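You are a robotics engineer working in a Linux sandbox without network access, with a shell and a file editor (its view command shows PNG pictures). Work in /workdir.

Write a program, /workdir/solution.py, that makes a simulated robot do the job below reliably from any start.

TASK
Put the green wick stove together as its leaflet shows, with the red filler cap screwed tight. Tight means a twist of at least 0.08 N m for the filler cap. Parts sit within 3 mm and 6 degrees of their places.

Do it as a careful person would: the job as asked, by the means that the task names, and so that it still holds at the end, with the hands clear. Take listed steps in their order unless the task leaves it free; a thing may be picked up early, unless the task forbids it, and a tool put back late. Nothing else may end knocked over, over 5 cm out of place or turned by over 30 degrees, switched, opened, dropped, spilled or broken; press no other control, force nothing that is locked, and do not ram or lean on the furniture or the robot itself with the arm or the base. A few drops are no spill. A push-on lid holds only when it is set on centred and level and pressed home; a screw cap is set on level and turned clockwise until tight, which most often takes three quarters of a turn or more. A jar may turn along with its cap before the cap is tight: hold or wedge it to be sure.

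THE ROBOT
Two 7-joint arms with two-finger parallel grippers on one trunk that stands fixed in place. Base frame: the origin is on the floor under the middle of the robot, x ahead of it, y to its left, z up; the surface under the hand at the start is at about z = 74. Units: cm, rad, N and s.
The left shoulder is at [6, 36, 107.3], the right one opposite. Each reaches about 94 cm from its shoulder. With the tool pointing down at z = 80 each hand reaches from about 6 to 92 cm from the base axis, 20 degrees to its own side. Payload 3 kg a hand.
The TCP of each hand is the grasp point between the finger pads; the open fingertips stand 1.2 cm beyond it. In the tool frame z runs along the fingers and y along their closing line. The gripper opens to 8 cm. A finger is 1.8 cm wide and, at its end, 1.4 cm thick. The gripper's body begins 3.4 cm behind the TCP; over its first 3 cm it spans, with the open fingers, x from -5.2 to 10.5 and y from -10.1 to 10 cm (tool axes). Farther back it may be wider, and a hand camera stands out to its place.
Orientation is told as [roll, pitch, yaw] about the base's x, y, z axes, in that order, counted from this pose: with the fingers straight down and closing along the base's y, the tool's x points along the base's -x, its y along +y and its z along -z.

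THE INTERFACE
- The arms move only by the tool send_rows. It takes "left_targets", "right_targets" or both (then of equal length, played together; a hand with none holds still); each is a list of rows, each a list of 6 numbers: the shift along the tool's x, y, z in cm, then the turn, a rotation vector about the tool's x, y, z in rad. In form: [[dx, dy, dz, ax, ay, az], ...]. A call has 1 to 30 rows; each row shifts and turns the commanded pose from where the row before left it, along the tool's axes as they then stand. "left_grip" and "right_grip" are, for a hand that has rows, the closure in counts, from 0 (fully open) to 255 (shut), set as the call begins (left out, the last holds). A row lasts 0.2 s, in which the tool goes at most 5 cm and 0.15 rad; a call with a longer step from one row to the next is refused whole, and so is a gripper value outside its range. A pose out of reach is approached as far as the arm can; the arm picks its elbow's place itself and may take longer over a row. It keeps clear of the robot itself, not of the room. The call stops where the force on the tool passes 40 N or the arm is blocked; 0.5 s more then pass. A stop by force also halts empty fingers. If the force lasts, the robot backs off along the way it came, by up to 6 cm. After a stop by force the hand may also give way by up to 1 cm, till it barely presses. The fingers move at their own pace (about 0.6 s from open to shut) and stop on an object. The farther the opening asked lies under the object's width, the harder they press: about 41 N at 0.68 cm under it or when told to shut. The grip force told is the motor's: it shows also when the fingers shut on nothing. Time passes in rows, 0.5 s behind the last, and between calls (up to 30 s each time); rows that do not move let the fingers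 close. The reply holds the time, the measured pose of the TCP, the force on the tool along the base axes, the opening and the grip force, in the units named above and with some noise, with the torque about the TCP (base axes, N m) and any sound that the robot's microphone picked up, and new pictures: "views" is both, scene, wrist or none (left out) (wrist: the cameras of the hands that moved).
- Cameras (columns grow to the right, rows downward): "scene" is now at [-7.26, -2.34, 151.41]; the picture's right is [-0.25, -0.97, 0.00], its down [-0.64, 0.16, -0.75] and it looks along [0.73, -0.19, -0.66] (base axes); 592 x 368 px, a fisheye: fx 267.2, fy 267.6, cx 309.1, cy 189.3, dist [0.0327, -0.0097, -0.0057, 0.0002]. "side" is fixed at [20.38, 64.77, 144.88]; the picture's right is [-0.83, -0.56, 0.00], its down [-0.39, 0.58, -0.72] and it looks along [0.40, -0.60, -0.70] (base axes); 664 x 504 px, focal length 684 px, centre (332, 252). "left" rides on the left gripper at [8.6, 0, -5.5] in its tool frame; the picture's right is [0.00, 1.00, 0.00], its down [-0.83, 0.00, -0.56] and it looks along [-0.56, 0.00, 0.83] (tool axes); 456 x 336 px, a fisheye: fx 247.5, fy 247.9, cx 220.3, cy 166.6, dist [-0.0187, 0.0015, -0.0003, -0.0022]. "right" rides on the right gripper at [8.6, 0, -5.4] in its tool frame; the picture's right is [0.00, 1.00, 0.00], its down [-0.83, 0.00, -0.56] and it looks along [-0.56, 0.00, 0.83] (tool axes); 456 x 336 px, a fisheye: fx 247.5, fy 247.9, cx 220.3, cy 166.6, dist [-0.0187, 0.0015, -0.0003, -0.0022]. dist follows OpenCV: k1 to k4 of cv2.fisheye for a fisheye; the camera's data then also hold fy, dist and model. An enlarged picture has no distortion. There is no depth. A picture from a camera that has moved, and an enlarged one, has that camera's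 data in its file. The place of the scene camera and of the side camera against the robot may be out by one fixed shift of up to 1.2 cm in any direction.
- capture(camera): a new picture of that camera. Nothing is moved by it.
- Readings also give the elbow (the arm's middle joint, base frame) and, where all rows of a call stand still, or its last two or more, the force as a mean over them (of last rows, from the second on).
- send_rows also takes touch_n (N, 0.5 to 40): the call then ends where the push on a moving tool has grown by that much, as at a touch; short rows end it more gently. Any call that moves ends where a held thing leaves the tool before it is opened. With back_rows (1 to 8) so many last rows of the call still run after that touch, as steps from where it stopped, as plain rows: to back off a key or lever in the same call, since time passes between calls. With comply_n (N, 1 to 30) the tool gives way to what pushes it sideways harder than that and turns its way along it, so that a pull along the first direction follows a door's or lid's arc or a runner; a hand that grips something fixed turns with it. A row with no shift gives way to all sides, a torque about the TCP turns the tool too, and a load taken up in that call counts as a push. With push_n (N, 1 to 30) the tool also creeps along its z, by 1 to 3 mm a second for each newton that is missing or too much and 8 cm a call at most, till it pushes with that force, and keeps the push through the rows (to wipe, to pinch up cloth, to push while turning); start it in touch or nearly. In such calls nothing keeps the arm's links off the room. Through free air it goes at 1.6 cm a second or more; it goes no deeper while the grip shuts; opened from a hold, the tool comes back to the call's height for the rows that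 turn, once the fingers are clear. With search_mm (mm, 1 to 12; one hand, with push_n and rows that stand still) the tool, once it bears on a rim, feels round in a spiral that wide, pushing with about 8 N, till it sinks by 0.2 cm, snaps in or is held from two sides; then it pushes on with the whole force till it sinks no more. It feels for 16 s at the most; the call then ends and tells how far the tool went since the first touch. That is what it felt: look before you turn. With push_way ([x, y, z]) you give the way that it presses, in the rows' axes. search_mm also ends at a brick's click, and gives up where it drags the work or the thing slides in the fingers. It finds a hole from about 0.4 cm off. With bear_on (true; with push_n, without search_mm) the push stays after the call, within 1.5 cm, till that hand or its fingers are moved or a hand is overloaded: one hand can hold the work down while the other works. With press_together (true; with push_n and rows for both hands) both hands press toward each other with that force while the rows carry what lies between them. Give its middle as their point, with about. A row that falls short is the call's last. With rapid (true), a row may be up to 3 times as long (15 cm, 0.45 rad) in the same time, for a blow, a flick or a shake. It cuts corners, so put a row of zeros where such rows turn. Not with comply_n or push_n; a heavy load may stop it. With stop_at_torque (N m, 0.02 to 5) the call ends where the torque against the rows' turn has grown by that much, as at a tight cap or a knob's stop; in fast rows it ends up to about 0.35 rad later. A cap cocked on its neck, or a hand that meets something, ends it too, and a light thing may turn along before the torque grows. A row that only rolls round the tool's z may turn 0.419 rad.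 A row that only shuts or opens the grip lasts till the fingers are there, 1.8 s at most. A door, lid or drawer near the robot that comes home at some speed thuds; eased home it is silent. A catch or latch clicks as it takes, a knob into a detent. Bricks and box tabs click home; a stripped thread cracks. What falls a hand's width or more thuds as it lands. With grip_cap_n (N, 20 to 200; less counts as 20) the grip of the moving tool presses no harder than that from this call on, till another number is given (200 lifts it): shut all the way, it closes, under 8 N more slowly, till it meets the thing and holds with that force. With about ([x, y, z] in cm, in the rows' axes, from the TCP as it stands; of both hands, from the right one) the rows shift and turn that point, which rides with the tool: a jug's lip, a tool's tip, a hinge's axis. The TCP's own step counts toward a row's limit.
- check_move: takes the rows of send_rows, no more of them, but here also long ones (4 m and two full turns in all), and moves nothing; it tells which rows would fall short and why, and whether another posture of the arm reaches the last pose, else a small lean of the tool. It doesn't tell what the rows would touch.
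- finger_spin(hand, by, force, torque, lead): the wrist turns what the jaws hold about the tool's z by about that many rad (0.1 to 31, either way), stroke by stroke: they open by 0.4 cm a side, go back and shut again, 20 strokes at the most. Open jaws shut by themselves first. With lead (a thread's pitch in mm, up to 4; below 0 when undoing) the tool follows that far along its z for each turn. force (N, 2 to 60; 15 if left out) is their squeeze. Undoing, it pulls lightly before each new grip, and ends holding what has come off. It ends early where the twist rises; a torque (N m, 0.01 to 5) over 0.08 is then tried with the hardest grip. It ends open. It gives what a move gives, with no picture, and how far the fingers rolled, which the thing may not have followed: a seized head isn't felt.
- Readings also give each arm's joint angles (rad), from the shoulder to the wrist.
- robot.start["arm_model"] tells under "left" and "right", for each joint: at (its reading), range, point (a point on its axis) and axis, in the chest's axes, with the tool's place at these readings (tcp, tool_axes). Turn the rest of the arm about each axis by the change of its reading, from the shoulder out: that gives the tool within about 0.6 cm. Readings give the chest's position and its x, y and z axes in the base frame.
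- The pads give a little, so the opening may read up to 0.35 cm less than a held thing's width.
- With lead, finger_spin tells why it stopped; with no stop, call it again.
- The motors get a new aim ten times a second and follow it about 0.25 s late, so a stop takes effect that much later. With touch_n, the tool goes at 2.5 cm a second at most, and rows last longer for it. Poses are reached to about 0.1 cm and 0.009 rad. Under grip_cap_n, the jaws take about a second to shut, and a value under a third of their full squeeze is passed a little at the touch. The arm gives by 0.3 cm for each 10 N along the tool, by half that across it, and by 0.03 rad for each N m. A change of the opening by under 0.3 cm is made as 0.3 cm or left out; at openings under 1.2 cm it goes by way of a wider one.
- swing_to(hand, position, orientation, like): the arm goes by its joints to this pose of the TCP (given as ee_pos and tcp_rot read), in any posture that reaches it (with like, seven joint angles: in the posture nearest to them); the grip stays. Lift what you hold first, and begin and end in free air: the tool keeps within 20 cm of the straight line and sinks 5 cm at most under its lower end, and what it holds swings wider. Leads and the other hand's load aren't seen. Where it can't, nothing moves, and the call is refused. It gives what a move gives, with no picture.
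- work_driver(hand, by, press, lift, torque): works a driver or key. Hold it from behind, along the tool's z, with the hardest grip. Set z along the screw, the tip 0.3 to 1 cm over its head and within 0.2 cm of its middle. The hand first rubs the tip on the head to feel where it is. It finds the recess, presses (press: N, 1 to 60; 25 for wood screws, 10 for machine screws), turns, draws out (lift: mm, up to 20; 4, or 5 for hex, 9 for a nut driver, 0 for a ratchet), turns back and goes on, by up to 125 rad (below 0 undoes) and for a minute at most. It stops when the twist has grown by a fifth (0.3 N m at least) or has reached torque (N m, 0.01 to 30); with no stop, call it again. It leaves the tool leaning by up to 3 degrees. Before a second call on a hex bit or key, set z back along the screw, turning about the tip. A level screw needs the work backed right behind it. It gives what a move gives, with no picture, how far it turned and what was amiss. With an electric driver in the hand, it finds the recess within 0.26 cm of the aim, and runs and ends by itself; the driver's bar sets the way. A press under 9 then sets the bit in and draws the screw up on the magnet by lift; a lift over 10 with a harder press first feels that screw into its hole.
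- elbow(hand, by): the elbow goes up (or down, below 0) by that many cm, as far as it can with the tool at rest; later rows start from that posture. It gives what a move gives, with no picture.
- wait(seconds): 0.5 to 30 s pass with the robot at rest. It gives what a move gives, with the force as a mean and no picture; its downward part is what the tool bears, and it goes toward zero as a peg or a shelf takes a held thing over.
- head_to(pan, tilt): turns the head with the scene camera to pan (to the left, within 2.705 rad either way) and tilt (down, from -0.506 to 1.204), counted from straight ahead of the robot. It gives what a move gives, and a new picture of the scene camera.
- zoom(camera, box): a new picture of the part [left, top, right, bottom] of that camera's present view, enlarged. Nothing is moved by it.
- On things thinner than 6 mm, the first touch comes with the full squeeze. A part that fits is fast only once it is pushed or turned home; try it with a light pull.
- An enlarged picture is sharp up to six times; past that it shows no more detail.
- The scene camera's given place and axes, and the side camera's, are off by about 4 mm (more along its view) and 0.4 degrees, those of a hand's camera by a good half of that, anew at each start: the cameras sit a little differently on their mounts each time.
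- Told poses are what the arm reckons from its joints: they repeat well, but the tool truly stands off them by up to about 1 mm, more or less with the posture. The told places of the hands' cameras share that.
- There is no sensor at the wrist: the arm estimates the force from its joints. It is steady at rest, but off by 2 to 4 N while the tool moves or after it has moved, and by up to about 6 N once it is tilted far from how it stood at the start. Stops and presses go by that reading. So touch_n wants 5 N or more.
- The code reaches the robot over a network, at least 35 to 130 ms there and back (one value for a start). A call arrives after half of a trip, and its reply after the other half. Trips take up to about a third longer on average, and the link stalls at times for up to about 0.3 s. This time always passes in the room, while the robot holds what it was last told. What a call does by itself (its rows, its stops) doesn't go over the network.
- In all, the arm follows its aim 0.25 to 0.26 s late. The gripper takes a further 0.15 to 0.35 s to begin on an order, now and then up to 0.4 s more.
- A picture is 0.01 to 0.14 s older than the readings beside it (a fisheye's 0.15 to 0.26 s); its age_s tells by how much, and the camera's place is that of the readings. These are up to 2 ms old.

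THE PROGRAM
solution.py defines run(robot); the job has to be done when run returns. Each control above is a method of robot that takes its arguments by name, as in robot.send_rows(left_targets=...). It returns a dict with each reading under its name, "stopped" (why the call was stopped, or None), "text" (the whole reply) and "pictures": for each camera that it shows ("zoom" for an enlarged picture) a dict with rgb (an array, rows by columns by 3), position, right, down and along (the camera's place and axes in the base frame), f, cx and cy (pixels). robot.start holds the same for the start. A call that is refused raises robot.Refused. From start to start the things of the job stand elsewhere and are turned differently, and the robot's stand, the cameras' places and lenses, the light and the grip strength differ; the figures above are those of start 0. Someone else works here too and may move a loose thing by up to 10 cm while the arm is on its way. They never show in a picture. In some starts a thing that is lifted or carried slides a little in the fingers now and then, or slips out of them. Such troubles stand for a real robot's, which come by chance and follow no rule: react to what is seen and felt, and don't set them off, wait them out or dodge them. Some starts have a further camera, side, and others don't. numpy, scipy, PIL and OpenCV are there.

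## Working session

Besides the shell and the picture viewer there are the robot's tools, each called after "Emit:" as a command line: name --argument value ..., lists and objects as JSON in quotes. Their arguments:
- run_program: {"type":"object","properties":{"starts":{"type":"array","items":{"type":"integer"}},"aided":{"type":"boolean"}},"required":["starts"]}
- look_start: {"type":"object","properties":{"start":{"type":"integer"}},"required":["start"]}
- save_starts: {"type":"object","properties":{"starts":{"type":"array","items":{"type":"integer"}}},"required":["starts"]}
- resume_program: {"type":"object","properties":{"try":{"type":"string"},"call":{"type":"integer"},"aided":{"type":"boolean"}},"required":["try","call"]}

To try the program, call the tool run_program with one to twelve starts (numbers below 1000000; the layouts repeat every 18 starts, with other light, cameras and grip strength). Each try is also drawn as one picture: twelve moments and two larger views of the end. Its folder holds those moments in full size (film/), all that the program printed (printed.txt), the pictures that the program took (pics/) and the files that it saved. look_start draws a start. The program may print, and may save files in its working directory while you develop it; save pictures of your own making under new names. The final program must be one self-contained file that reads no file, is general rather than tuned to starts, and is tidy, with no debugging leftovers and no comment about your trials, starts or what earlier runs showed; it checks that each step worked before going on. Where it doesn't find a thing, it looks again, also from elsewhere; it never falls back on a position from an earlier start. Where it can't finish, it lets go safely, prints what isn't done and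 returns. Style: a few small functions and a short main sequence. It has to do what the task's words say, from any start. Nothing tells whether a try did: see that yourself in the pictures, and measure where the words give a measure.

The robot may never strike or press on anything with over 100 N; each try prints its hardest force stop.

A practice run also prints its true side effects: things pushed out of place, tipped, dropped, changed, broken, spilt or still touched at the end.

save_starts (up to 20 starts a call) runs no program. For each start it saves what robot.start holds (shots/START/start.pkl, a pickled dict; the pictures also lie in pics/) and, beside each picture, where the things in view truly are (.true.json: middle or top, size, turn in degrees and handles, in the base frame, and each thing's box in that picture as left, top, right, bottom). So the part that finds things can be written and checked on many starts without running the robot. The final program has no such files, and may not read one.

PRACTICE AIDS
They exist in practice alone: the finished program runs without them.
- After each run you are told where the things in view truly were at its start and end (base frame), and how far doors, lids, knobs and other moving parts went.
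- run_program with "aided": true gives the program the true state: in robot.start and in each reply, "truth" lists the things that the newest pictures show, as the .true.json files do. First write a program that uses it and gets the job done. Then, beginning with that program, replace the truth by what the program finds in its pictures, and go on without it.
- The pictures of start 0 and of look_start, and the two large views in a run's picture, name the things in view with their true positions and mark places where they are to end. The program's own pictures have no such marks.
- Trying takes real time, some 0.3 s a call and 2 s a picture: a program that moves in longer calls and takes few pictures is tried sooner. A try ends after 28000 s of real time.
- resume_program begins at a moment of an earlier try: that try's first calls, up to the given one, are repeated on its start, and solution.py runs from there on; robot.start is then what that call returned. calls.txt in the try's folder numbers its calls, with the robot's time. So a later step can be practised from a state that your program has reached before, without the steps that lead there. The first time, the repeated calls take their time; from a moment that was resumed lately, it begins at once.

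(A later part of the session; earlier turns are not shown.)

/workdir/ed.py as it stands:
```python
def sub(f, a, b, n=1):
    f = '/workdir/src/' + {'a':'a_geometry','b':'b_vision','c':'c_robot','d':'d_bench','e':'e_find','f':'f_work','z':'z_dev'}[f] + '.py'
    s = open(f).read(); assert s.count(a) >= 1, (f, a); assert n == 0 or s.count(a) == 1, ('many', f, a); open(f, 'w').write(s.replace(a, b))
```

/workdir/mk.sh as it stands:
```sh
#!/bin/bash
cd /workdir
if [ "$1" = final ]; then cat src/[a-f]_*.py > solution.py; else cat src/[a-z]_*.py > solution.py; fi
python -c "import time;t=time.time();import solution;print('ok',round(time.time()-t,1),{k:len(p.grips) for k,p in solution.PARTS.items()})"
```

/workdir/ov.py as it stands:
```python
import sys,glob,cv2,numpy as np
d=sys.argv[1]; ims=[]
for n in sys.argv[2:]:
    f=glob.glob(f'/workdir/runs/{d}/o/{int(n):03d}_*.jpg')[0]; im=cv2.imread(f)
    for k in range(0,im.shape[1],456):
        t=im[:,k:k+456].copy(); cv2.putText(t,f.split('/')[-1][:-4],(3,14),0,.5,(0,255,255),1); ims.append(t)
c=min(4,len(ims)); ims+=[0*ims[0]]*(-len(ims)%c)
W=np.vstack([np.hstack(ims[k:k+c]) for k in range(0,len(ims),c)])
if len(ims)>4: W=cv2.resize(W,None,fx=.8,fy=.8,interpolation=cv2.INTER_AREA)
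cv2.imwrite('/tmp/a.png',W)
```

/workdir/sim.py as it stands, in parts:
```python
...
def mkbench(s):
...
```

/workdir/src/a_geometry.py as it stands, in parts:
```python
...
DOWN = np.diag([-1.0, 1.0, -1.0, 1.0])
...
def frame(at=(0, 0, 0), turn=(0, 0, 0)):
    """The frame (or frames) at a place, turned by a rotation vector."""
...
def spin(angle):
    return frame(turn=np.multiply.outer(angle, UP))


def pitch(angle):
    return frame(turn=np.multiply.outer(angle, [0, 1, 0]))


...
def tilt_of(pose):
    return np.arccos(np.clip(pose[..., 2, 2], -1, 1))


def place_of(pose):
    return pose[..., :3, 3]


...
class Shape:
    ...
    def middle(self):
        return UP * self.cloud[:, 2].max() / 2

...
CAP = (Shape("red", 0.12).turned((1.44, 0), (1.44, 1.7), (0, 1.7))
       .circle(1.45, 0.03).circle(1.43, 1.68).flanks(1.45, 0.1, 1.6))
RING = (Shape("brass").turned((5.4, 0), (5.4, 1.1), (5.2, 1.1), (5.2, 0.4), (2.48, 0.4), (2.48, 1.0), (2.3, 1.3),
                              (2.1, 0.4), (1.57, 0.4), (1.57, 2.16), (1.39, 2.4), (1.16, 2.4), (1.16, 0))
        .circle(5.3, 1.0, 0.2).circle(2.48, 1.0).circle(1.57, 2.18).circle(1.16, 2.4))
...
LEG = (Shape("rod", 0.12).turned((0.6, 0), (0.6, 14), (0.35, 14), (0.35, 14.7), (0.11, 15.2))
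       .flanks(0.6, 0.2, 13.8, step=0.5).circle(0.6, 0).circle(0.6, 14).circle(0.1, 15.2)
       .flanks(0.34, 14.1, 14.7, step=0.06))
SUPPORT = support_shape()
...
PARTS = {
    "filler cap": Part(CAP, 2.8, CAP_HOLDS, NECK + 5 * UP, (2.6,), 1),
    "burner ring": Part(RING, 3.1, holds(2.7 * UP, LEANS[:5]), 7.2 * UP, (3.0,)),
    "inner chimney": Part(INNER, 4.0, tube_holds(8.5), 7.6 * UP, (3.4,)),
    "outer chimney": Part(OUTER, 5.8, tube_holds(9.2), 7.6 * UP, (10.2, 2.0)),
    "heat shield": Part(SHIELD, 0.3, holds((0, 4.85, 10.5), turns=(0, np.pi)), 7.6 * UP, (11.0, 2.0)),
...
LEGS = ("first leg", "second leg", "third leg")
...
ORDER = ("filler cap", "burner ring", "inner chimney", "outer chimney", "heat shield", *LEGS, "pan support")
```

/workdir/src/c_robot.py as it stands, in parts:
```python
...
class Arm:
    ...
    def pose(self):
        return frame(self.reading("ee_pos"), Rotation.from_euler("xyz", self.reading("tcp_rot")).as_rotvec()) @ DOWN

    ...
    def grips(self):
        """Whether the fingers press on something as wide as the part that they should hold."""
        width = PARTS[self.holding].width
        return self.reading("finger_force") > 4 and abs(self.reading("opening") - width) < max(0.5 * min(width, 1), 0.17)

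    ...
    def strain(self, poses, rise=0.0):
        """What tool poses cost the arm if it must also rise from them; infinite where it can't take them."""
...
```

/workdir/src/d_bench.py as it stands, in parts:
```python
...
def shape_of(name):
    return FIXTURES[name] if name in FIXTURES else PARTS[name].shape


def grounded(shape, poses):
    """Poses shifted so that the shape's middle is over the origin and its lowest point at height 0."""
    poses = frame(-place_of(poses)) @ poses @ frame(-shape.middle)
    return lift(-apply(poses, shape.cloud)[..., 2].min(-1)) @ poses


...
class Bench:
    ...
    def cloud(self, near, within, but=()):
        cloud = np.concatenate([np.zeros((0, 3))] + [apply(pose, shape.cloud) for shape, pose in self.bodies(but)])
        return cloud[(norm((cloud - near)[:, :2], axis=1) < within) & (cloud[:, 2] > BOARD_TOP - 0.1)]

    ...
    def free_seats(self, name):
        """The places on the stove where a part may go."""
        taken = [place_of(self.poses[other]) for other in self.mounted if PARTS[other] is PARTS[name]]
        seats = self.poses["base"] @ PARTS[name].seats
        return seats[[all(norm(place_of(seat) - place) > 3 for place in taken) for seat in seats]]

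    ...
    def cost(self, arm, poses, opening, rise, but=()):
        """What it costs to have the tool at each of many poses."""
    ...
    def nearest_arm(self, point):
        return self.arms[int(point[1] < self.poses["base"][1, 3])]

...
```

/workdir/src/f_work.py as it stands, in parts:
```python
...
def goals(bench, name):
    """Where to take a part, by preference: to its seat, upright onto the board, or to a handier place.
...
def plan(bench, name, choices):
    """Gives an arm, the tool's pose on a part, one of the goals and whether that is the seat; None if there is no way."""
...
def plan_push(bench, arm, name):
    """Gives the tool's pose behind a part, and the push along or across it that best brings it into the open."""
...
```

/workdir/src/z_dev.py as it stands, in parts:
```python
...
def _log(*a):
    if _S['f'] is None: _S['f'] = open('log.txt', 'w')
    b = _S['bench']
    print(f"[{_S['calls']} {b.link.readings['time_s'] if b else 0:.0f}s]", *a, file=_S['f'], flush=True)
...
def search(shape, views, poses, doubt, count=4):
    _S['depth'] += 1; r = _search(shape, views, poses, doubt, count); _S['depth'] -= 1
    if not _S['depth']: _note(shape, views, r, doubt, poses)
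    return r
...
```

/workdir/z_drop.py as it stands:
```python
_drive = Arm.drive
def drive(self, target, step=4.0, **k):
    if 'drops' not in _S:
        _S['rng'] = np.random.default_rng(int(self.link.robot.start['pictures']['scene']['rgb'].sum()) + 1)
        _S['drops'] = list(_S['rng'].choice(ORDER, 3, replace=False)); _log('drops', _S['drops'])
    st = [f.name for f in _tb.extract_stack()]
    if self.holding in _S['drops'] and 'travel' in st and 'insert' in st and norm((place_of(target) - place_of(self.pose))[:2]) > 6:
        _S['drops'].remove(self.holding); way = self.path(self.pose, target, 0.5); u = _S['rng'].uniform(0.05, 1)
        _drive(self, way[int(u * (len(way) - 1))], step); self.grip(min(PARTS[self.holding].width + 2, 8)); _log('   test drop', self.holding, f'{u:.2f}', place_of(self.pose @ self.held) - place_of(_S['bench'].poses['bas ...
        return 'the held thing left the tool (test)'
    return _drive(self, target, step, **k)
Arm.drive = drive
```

View /tmp/a.png

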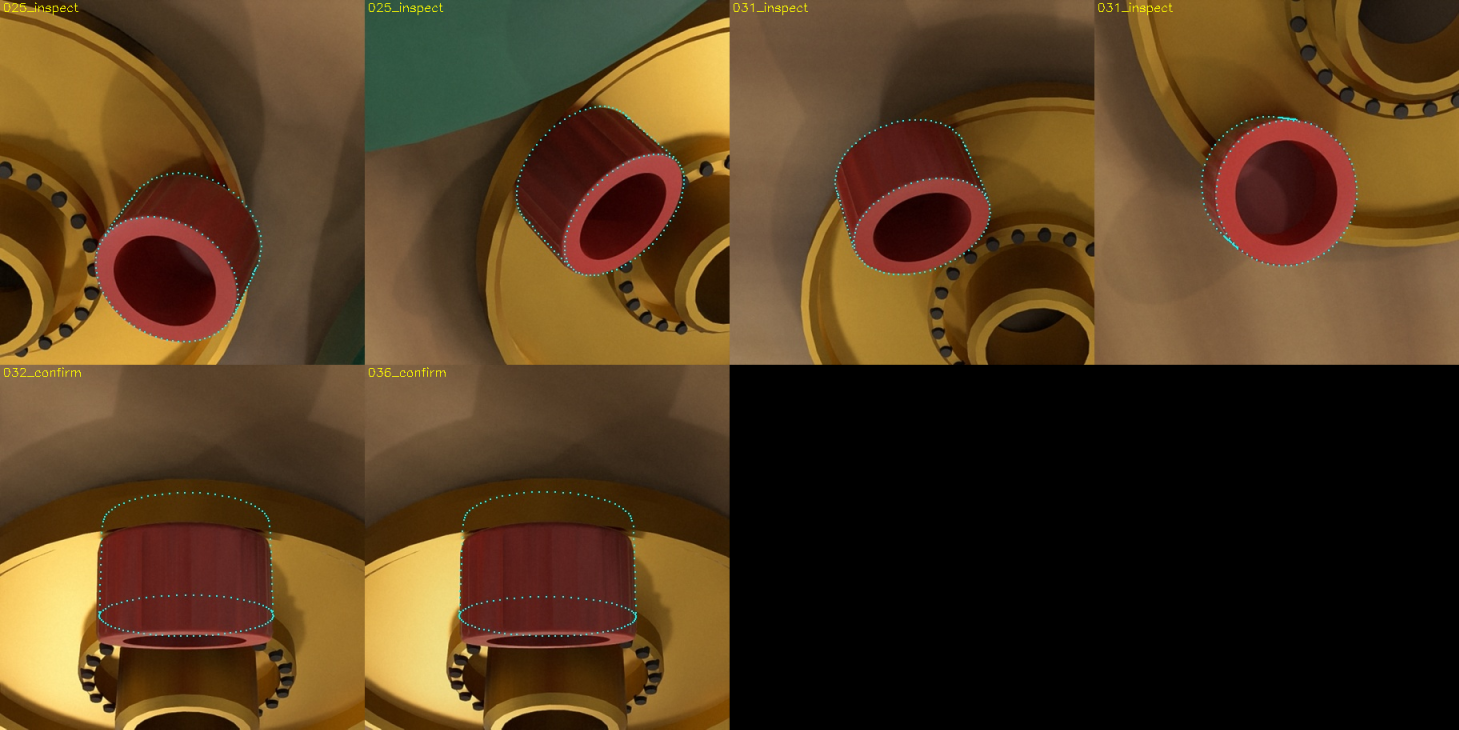

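```bash
cd /workdir && cat sim.py; python - <<'E'
import re,glob,numpy as np,collections
D=collections.defaultdict(list)
for f in glob.glob('runs/03[3-8]*/log.txt'):
    for l in open(f):
        m=re.search(r'inspect ([a-z ]+) (\d\.\d+) \[.*\] tilt ([\d.]+) err \[(.*)\] true tilt (\d+)',l)
        if m and float(m[2])>.7:
            e=np.array(m[4].split(),float)
            if np.linalg.norm(e)<1: D[m[1]].append(e[2])
for k,v in D.items(): print(k,len(v),np.percentile(v,[0,1,50,95,99,100]).round(2))
E
```

```text
# offline planner check on the true layouts (no robot, can_pass always true)
from rp import *
import json
class FakeLink:
    def __init__(s,start): s.readings=dict(start); s.robot=s; s.start=start
    Refused=KeyError
def mkbench(s):
    start=pickle.load(open(f'shots/{s}/start.pkl','rb'))
    class R: pass
    r=R(); r.start=start; b=Bench(r); T={}
    for f in glob.glob(f'shots/{s}/pics/*.true.json'):
        for t in json.load(open(f))['things']: T[t['name']]=t
    for f in glob.glob(f'runs/01*_start{s}/o/0[0-6]*.pkl'):
        for v in pickle.load(open(f,'rb'))['views']:
            for t in v['truth'] or []: T.setdefault(t['name'],t)
    t=T['stove base']; base=frame([*t['centre'][:2],74.9],UP*np.radians(t['yaw']+90))
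    b.poses['base']=b.poses['board']=base
    b.poses['leaflet']=frame(place_of(base)+(33,12,-.9))
    for k,l in enumerate(LEGS): b.poses[l]=base@frame(RACK_HOLES[k])
    for n in ORDER:
        if n in LEGS: continue
        if n not in T: print('  missing',n); continue
        t=T[n]; sh=shape_of(n); c=np.array(t['centre'])
        if t['tilt']>60: R_=spin(np.radians(YAW.get((s,n),t['yaw']+90)))@pitch(np.pi/2)
        elif t['tilt']>3: R_=base@frame(-place_of(base))@pitch(np.radians(t['tilt'])); R_[:3,3]=0
        else: R_=spin(np.radians(t['yaw']+90))
        b.poses[n]=frame(c)@R_@frame(-sh.middle)
    return b
YAW={}
Arm.can_pass=lambda s,p:True
Bench.visit=lambda *a,**k:None
def simulate(b,names=ORDER):
    for n in names:
        if n not in b.poses: continue
        out=[]
        for k in range(8):
            t=time.time()
            way=plan(b,n,goals(b,n)); moved=False
            if not way:
                for o in ('heat shield','outer chimney'):
                    if o!=n and o not in b.mounted and norm(b.middle(o)-b.middle(n))<20:
                        sp=free_spots(b,o,[np.eye(4)],n); w=plan(b,o,[(sp,False)])
                        if w: b.poses[o]=w[2]; out.append(f'move {o[:5]} {place_of(w[2])[:2].round()}'); moved=True; break
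                        out.append(f'(cannot move {o[:5]}, {len(sp)} spots)')
                if moved: continue
                try: st,sh=plan_push(b,b.nearest_arm(b.middle(n)),n)
                except Trouble as e: out.append('NO WAY'); break
                out.append(f"push {sh[:2].round()} lean {np.degrees(tilt_of(st@DOWN)):.0f} z {st[2,3]:.1f} {time.time()-t:.0f}s"); b.poses[n]=frame(sh-unit(sh))@b.poses[n]; continue
            arm,grip,goal,final=way
            l=lambda p:round(float(np.degrees(tilt_of(p@DOWN))))
            out.append(f"{arm.side[0]}{l(b.poses[n]@grip)}>{l(goal@grip)} g{place_of(grip)[2]:.1f}"+('' if final else f' to {place_of(goal)[:2].round()} t{np.degrees(tilt_of(goal)):.0f}')+(f' {time.time()-t:.0f}s' if time.time()-t>5 else ''))
            b.poses[n]=goal if tilt_of(goal)>.8 or final else frame((*place_of(goal)[:2],BOARD_TOP))
            if final: break
        b.mounted.append(n)
        yield n,out
if __name__=='__main__':
  for s in map(int,sys.argv[1:]):
    b=mkbench(s); print(s,place_of(b.poses['base'])[:2],' | '.join(f"{n.split()[0][:3]} "+', '.join(o) for n,o in simulate(b)),flush=True)
filler cap 248 [-0.2  -0.03  0.06  0.12  0.14  0.17]
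burner ring 69 [-0.15 -0.12  0.02  0.07  0.08  0.1 ]
inner chimney 254 [-0.25 -0.09  0.02  0.08  0.11  0.11]
outer chimney 105 [-0.12 -0.12  0.03  0.09  0.14  0.24]
heat shield 55 [-0.06 -0.05 -0.01  0.03  0.04  0.05]
stove leg 147 [-0.08 -0.07  0.05  0.11  0.16  0.36]
pan support 49 [0.02 0.02 0.07 0.1  0.1  0.1 ]
```

```bash
cd /workdir && sed -n 238,256p runs/038_start5/log.txt | cut -c1-260; sed -n 285,298p runs/038_start5/log.txt | cut -c1-260
```

```text
[649 1070s] plan first leg right spot grip [ 1.09  0.   13.63] 60.0 pick [ 79.75 -33.69  76.84] lean 29 heading 98 wound 0.9 place [68.43 20.65 76.59] lean 30 heading -0 wound -1.5
[654 1082s]   #135 confirm stove leg 0.80 [ 78.9  -27.76  75.54] tilt 89.8 err [0.1  0.04 0.04] true tilt 90
[658 1087s]   #136 confirm stove leg 0.71 [ 78.9  -27.75  75.53] tilt 90.0 err [0.1  0.05 0.03] true tilt 90
[662 1091s]   #137 examine stove leg 0.84 [ 78.96 -27.8   80.02] tilt 89.7 err [ 0.06 -0.    0.02] true tilt 90
[662 1091s] examine foot in tool [-11.24   0.     7.77] axis [ 0.87 -0.01 -0.5 ] opening 1.05
[667 1103s]   #138 examine stove leg 0.70 [74.54 20.59 78.04] tilt 85.8 err [0.04 0.09 0.44] true tilt 82
[667 1103s] examine foot in tool [-10.77   0.17   8.65] axis [ 0.83 -0.01 -0.56] opening 1.05
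[669 1107s]    stop send_rows stopped in row 10 (right hand): TOUCH [[-0.3, -0.1, -1.0]]
[672 1112s] let_go
[684 1131s]   #139 inspect stove leg 0.56 [74.34 20.79 75.38] tilt 90.4 err [-0.06  0.19 -0.12] true tilt 90
[684 1131s]   #140 inspect stove leg 0.49 [74.32 20.77 75.58] tilt 96.5 err [-0.08  0.17  0.08] true tilt 90
[684 1131s]   #141 inspect stove leg 0.55 [73.6  20.9  75.65] tilt 91.2 err [-0.8   0.3   0.15] true tilt 90
[684 1131s] is_seated first leg False [ 3.68 19.66  0.68]
[685 1131s] plan first leg left spot grip [ 1.02  0.   13.33] 72.0 pick [68.6  20.82 76.51] lean 18 heading -0 wound 1.0 place [68.72 20.65 76.52] lean 18 heading 0 wound 1.0
[690 1142s]   #142 confirm stove leg 0.53 [74.43 20.71 75.48] tilt 89.7 err [ 0.03  0.11 -0.02] true tilt 90
[694 1146s]   #143 confirm stove leg 0.58 [73.96 20.66 75.79] tilt 88.2 err [-0.44  0.06  0.29] true tilt 90
[696 1149s]    stop send_rows stopped in row 4 (left hand): the held thing left the tool; the commanded pose is now the measured one [[-1.9, -0.3, -0.5]]
[696 1149s] TROUBLE the left hand did not get there: stopped in row 4 (left hand): the held thing left the tool; the commanded pose is now the measured one
[702 1159s] recover
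[773 1258s] let_go
[782 1269s]   #161 inspect stove leg 0.52 [74.49 20.63 75.22] tilt 93.2 err [-0.11  0.03 -0.28] true tilt 90
[782 1269s]   #162 inspect stove leg 0.46 [74.61 20.79 76.09] tilt 97.4 err [0.01 0.19 0.59] true tilt 90
[782 1269s]   #163 inspect stove leg 0.52 [74.57 20.45 75.53] tilt 89.6 err [-0.03 -0.15  0.03] true tilt 90
[790 1280s]   #164 inspect stove leg 0.50 [74.57 20.41 75.4 ] tilt 88.7 err [-0.03 -0.19 -0.1 ] true tilt 90
[790 1280s]   #165 inspect stove leg 0.50 [74.58 20.51 75.69] tilt 91.6 err [-0.02 -0.09  0.19] true tilt 90
[790 1280s]   #166 inspect stove leg 0.50 [74.57 20.42 75.41] tilt 89.0 err [-0.03 -0.18 -0.09] true tilt 90
[794 1286s]   #167 spot stove leg 0.54 [75.72 20.78 75.41] tilt 95.0 err [ 1.12  0.18 -0.09] true tilt 90
[802 1296s]   #168 inspect stove leg 0.50 [74.63 20.82 75.73] tilt 90.6 err [0.03 0.22 0.23] true tilt 90
[802 1296s]   #169 inspect stove leg 0.49 [74.63 20.43 75.26] tilt 85.8 err [ 0.03 -0.17 -0.24] true tilt 90
[802 1296s]   #170 inspect stove leg 0.57 [74.58 20.46 75.42] tilt 89.4 err [-0.02 -0.14 -0.08] true tilt 90
[802 1296s] is_seated first leg False [ 3.93 19.16  0.6 ]
[803 1296s] plan first leg left spot grip [ 0.8  0.  13. ] 90.0 pick [69.19 20.63 76.44] lean 1 heading -2 wound 1.0 place [69.05 20.65 76.3 ] lean 0 heading -0 wound 1.0
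[808 1305s]   #171 confirm stove leg 0.67 [74.56 20.5  75.52] tilt 89.6 err [-0.04 -0.1   0.02] true tilt 90
```

```bash
cd /workdir && cat > t37.py <<'E'
from sim import *
b=mkbench(5)
for n in ORDER[:5]:
    b.poses[n]=b.free_seats(n)[0]; b.mounted.append(n)
n='first leg'
b.poses[n]=frame((74.5,20.6,75.5))@spin(np.pi)@pitch(np.pi/2)@frame(-LEG.middle)
part=PARTS[n]; pose=b.poses[n]=b.poses[n]@spin(np.arctan2(b.poses[n][2,1],b.poses[n][2,0]))
for arm in b.arms:
    picks=pose@spin(part.turns)[:,None]@part.grips
    taking=b.cost(arm,picks,part.approach,10.,but=(n,))
    us=np.isfinite(taking.min(0))&(part.leans<part.steepest)
    print(arm.side,'usable',np.degrees(part.leans[us]),taking.min(0)[us])
    for seat in b.free_seats(n):
        k=np.abs(part.leans-np.pi/4)<.01
        sets=seat@spin(part.turns)[:,None]@part.grips[k]
        print('  seat',place_of(seat),b.cost(arm,sets,part.release,20,but=(n,)).min(0),arm.strain(sets,20).min(0), arm.strain(sets,17).min(0))
E
python t37.py; python ov.py 038_start5 141 142 143 170
```

```text
left usable [45.] [2.33]
  seat [85.6   1.02 79.9 ] [ inf 3.75  inf  inf 3.11  inf] [1.56 1.53 1.38 1.35 1.45 1.27] [1.5  1.46 1.32 1.28 1.38 1.2 ]
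  seat [73.84  8.36 79.9 ] [1.93 1.87 1.57 1.55 1.81 1.55] [1.24 1.24 1.18 1.18 1.24 1.18] [1.21 1.21 1.18 1.18 1.21 1.18]
  seat [73.36 -5.48 79.9 ] [1.82 1.76 1.89 1.82 1.68 1.7 ] [1.28 1.28 1.18 1.18 1.28 1.18] [1.25 1.25 1.18 1.18 1.25 1.18]
right usable [45.] [2.66]
  seat [85.6   1.02 79.9 ] [ inf 3.89  inf  inf 3.26  inf] [1.66 1.63 1.47 1.44 1.56 1.36] [1.6  1.57 1.41 1.37 1.49 1.29]
  seat [73.84  8.36 79.9 ] [2.05 1.88 2.07 1.91 1.71 1.73] [1.3  1.3  1.18 1.18 1.28 1.18] [1.27 1.27 1.18 1.18 1.26 1.18]
  seat [73.36 -5.48 79.9 ] [1.91 1.85 1.57 1.55 1.79 1.55] [1.23 1.23 1.18 1.18 1.23 1.18] [1.23 1.23 1.18 1.18 1.23 1.18]
```

View /tmp/a.png

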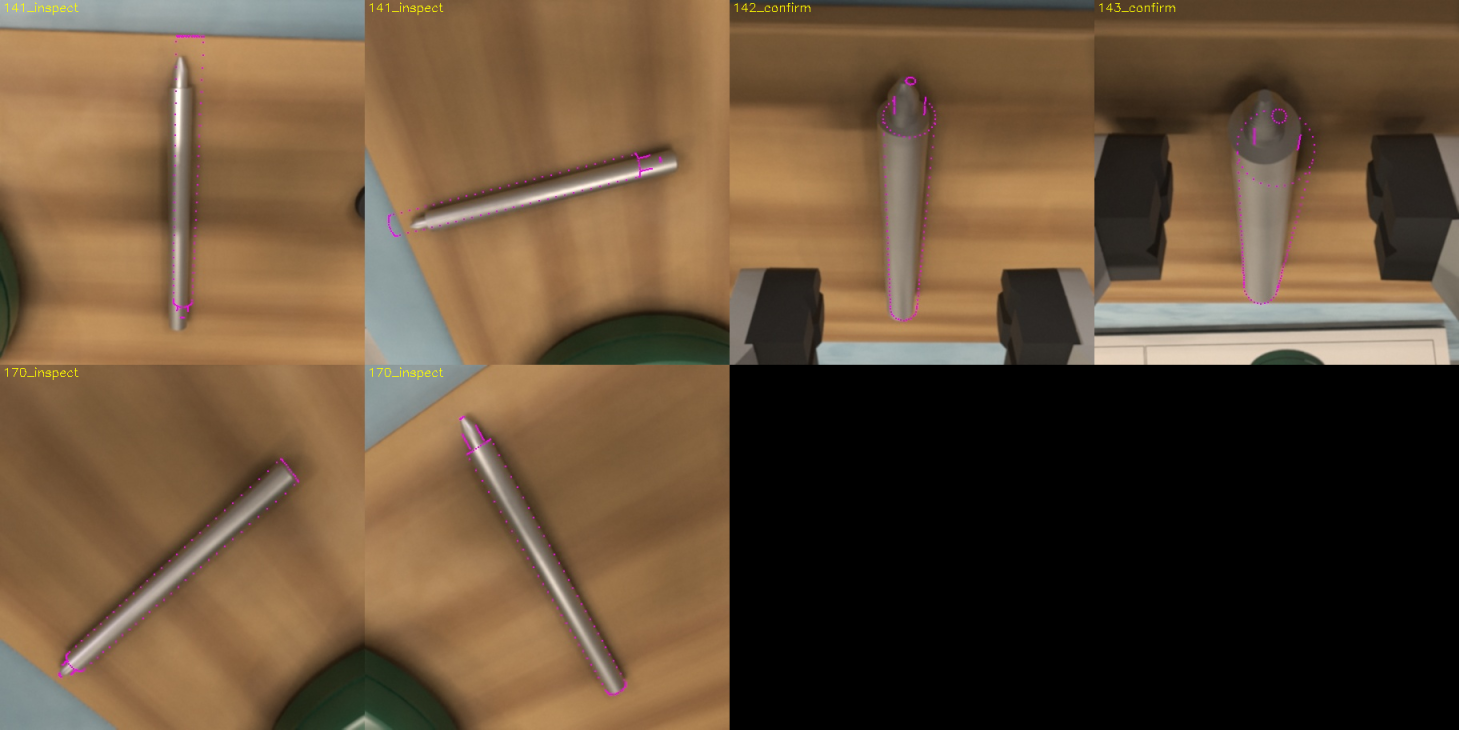

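```bash
cd /workdir && python - <<'E'
from ed import sub
sub('d','if headroom < 0.5 else pose','if headroom < 0.3 else pose')
sub('f','''    yield bench.free_seats(name)[:1], True
''','''    for seat in bench.free_seats(name):
        yield [seat], True
''')
sub('f','''    if tilt_of(pose) > 0.8:
        if shape is CAP:''','''    if tilt_of(pose) > 0.8 and shape not in (RING, SUPPORT):
        if shape is CAP:''')
E
./mk.sh; cat > t38.py <<'E'
from sim import *
for s in range(18):
    out=[]
    for near in (1,2):
        b=mkbench(s)
        for n in ORDER[:5]:
            b.poses[n]=b.free_seats(n)[0]; b.mounted.append(n)
        b.poses['first leg']=b.free_seats('first leg')[near]; b.mounted.append('first leg')
        for n in LEGS[1:]:
            w=plan(b,n,goals(b,n))
            if not w: out.append('NO WAY'); break
            b.poses[n]=w[2]; b.mounted.append(n)
            out.append(f"{w[0].side[0]}{np.degrees(tilt_of(w[2]@w[1]@DOWN)):.0f} {place_of(inv(b.poses['base'])@w[2])[:2].round()}")
        out.append('|')
    print(s,place_of(b.poses['base'])[0],*out,flush=True)
E
python t38.py 2>&1 | grep -v missing
```

```text
ok 0.4 {'filler cap': 79, 'burner ring': 15, 'inner chimney': 79, 'outer chimney': 68, 'heat shield': 54, 'pan support': 20, 'first leg': 65, 'second leg': 65, 'third leg': 65}
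0 57.4 r0 [ 8. -0.] r0 [-4. -7.] | r0 [ 8. -0.] r0 [-4.  7.] |
1 61.6 r0 [8. 0.] r0 [-4. -7.] | r0 [8. 0.] r0 [-4.  7.] |
2 52.6 r0 [8. 0.] r0 [-4. -7.] | r0 [8. 0.] r0 [-4.  7.] |
3 60.8 r0 [ 8. -0.] r0 [-4. -7.] | r0 [ 8. -0.] r0 [-4.  7.] |
4 41.6 r12 [8. 0.] r12 [-4. -7.] | r12 [8. 0.] r12 [-4.  7.] |
5 77.6 r35 [8. 0.] r0 [-4. -7.] | r35 [8. 0.] r24 [-4.  7.] |
6 62.6 r0 [ 8. -0.] r0 [-4. -7.] | r0 [ 8. -0.] r0 [-4.  7.] |
7 46.5 r0 [ 8. -0.] r0 [-4. -7.] | r0 [ 8. -0.] r0 [-4.  7.] |
8 51.4 r0 [ 8. -0.] r0 [-4. -7.] | r0 [ 8. -0.] r0 [-4.  7.] |
9 47.9 r0 [8. 0.] r0 [-4. -7.] | r0 [8. 0.] r0 [-4.  7.] |
10 56.5 r0 [8. 0.] r0 [-4. -7.] | r0 [8. 0.] r0 [-4.  7.] |
11 50.8 r0 [ 8. -0.] r0 [-4. -7.] | r0 [ 8. -0.] r0 [-4.  7.] |
12 55.7 r0 [8. 0.] r0 [-4. -7.] | r0 [8. 0.] r0 [-4.  7.] |
13 54.1 r0 [8. 0.] r0 [-4. -7.] | r0 [8. 0.] r0 [-4.  7.] |
14 45.7 r0 [8. 0.] r0 [-4. -7.] | r0 [8. 0.] r0 [-4.  7.] |
15 54.8 r0 [ 8. -0.] r0 [-4. -7.] | r0 [ 8. -0.] r0 [-4.  7.] |
16 49.7 r0 [ 8. -0.] r0 [-4. -7.] | r0 [ 8. -0.] r0 [-4.  7.] |
17 56.0 r0 [8. 0.] r0 [-4. -7.] | r0 [8. 0.] r0 [-4.  7.] |
```

```bash
cd /workdir && cat > t39.py <<'E'
from sim import *
import traceback
for s,n in [(14,'burner ring'),(0,'burner ring'),(5,'burner ring'),(14,'pan support'),(3,'pan support')]:
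  for tip in (35,55,75):
    b=mkbench(s)
    for m in ORDER[:ORDER.index(n)]:
        b.poses[m]=b.free_seats(m)[0]; b.mounted.append(m)
    sh=shape_of(n); r=sh.cloud[:,0].max()
    b.poses[n]=b.poses['base']@frame((-2,10.2+.5*r*np.cos(np.radians(tip))+.5,0))@grounded(sh,spin(np.pi/2)@pitch(np.radians(tip)))
    t=time.time()
    try:
        w=plan(b,n,goals(b,n))
        if w: print(s,n,tip,'plan',w[3],place_of(w[2]).round(),np.degrees(tilt_of(w[2])).round())
        else:
            st,shift=plan_push(b,b.nearest_arm(b.middle(n)),n); print(s,n,tip,'push',shift.round(1),f'{time.time()-t:.0f}s')
    except Trouble as e: print(s,n,tip,e)
    except Exception: traceback.print_exc()
E
python t39.py 2>&1 | grep -v missing; grep -E "inspect|spot|TROUBLE|plan" runs/038_start14/log.txt | tail -12 | cut -c1-200
```

```text
14 burner ring 35 plan True [46. -4. 82.] 0.0
14 burner ring 55 plan True [46. -4. 82.] 0.0
14 burner ring 75 push [ 5.5 -0.   0. ] 7s
0 burner ring 35 plan True [57. -5. 82.] 0.0
0 burner ring 55 plan True [57. -4. 82.] 0.0
0 burner ring 75 push [ 5.5 -0.1  0. ] 6s
5 burner ring 35 plan True [78.  1. 82.] 0.0
5 burner ring 55 plan True [78.  1. 82.] 0.0
5 burner ring 75 push [ 5.5 -0.2  0. ] 4s
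14 pan support 35 plan True [46. -4. 94.] 0.0
14 pan support 55 plan True [46. -4. 94.] 0.0
14 pan support 75 push [ 4. -0.  0.] 12s
3 pan support 35 plan True [61. -1. 94.] 0.0
3 pan support 55 plan True [61. -1. 94.] 0.0
3 pan support 75 push [ 4.  -0.1  0. ] 11s
[141 255s]   #32 inspect burner ring 0.86 [41.36 12.56 76.1 ] tilt 0.2 err [0.06 0.06 0.  ] true tilt 0
[142 255s] plan burner ring left final grip [0.  0.  2.7] 0.0 pick [41.37 12.56 77.62] lean 0 heading -91 wound -0.2 place [45.71 -3.91 84.8 ] lean 0 heading -76 wound 0.2
[158 276s] TROUBLE the left hand did not get there: the held thing left the tool (test)
[171 296s]   #36 inspect burner ring 0.19 [42.84  5.87 76.46] tilt 1.7 err [-0.06 -1.43 -3.34] true tilt 52
[171 296s]   #37 inspect burner ring 0.48 [43.1   7.16 79.06] tilt 48.1 err [ 0.2  -0.14 -0.74] true tilt 52
[179 306s]   #38 inspect burner ring 0.73 [42.99  7.33 79.78] tilt 51.9 err [ 0.09  0.03 -0.02] true tilt 52
[179 306s]   #39 inspect burner ring 0.72 [42.99  7.33 79.78] tilt 51.8 err [ 0.09  0.03 -0.02] true tilt 52
[179 306s]   #40 inspect burner ring 0.24 [42.56  7.44 78.09] tilt 16.7 err [-0.34  0.14 -1.71] true tilt 52
    way = plan(bench, name, choices)
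  File "solution.py", line 1217, in plan
    spots = np.reshape(free_spots(bench, name, lying), (-1, len(lying), 4, 4))
  File "solution.py", line 1149, in free_spots
```

```bash
cd /workdir && python - <<'E'
from ed import sub
sub('f','''        except Trouble as trouble:
            print(f"Trouble: {trouble}.")''','''        except (Trouble, ValueError, IndexError) as trouble:
            print(f"Trouble: {trouble}.")''')
E
cat >> z_dev_clean.py <<'E'
_advance = advance
def advance(*a):
    try: return _advance(*a)
    except (ValueError, IndexError): _log('CRASH', _tb.format_exc()); raise
E
cat z_dev_clean.py z_drop.py > src/z_dev.py; ./mk.sh
```

```text
ok 0.5 {'filler cap': 79, 'burner ring': 15, 'inner chimney': 79, 'outer chimney': 68, 'heat shield': 54, 'pan support': 20, 'first leg': 65, 'second leg': 65, 'third leg': 65}
```

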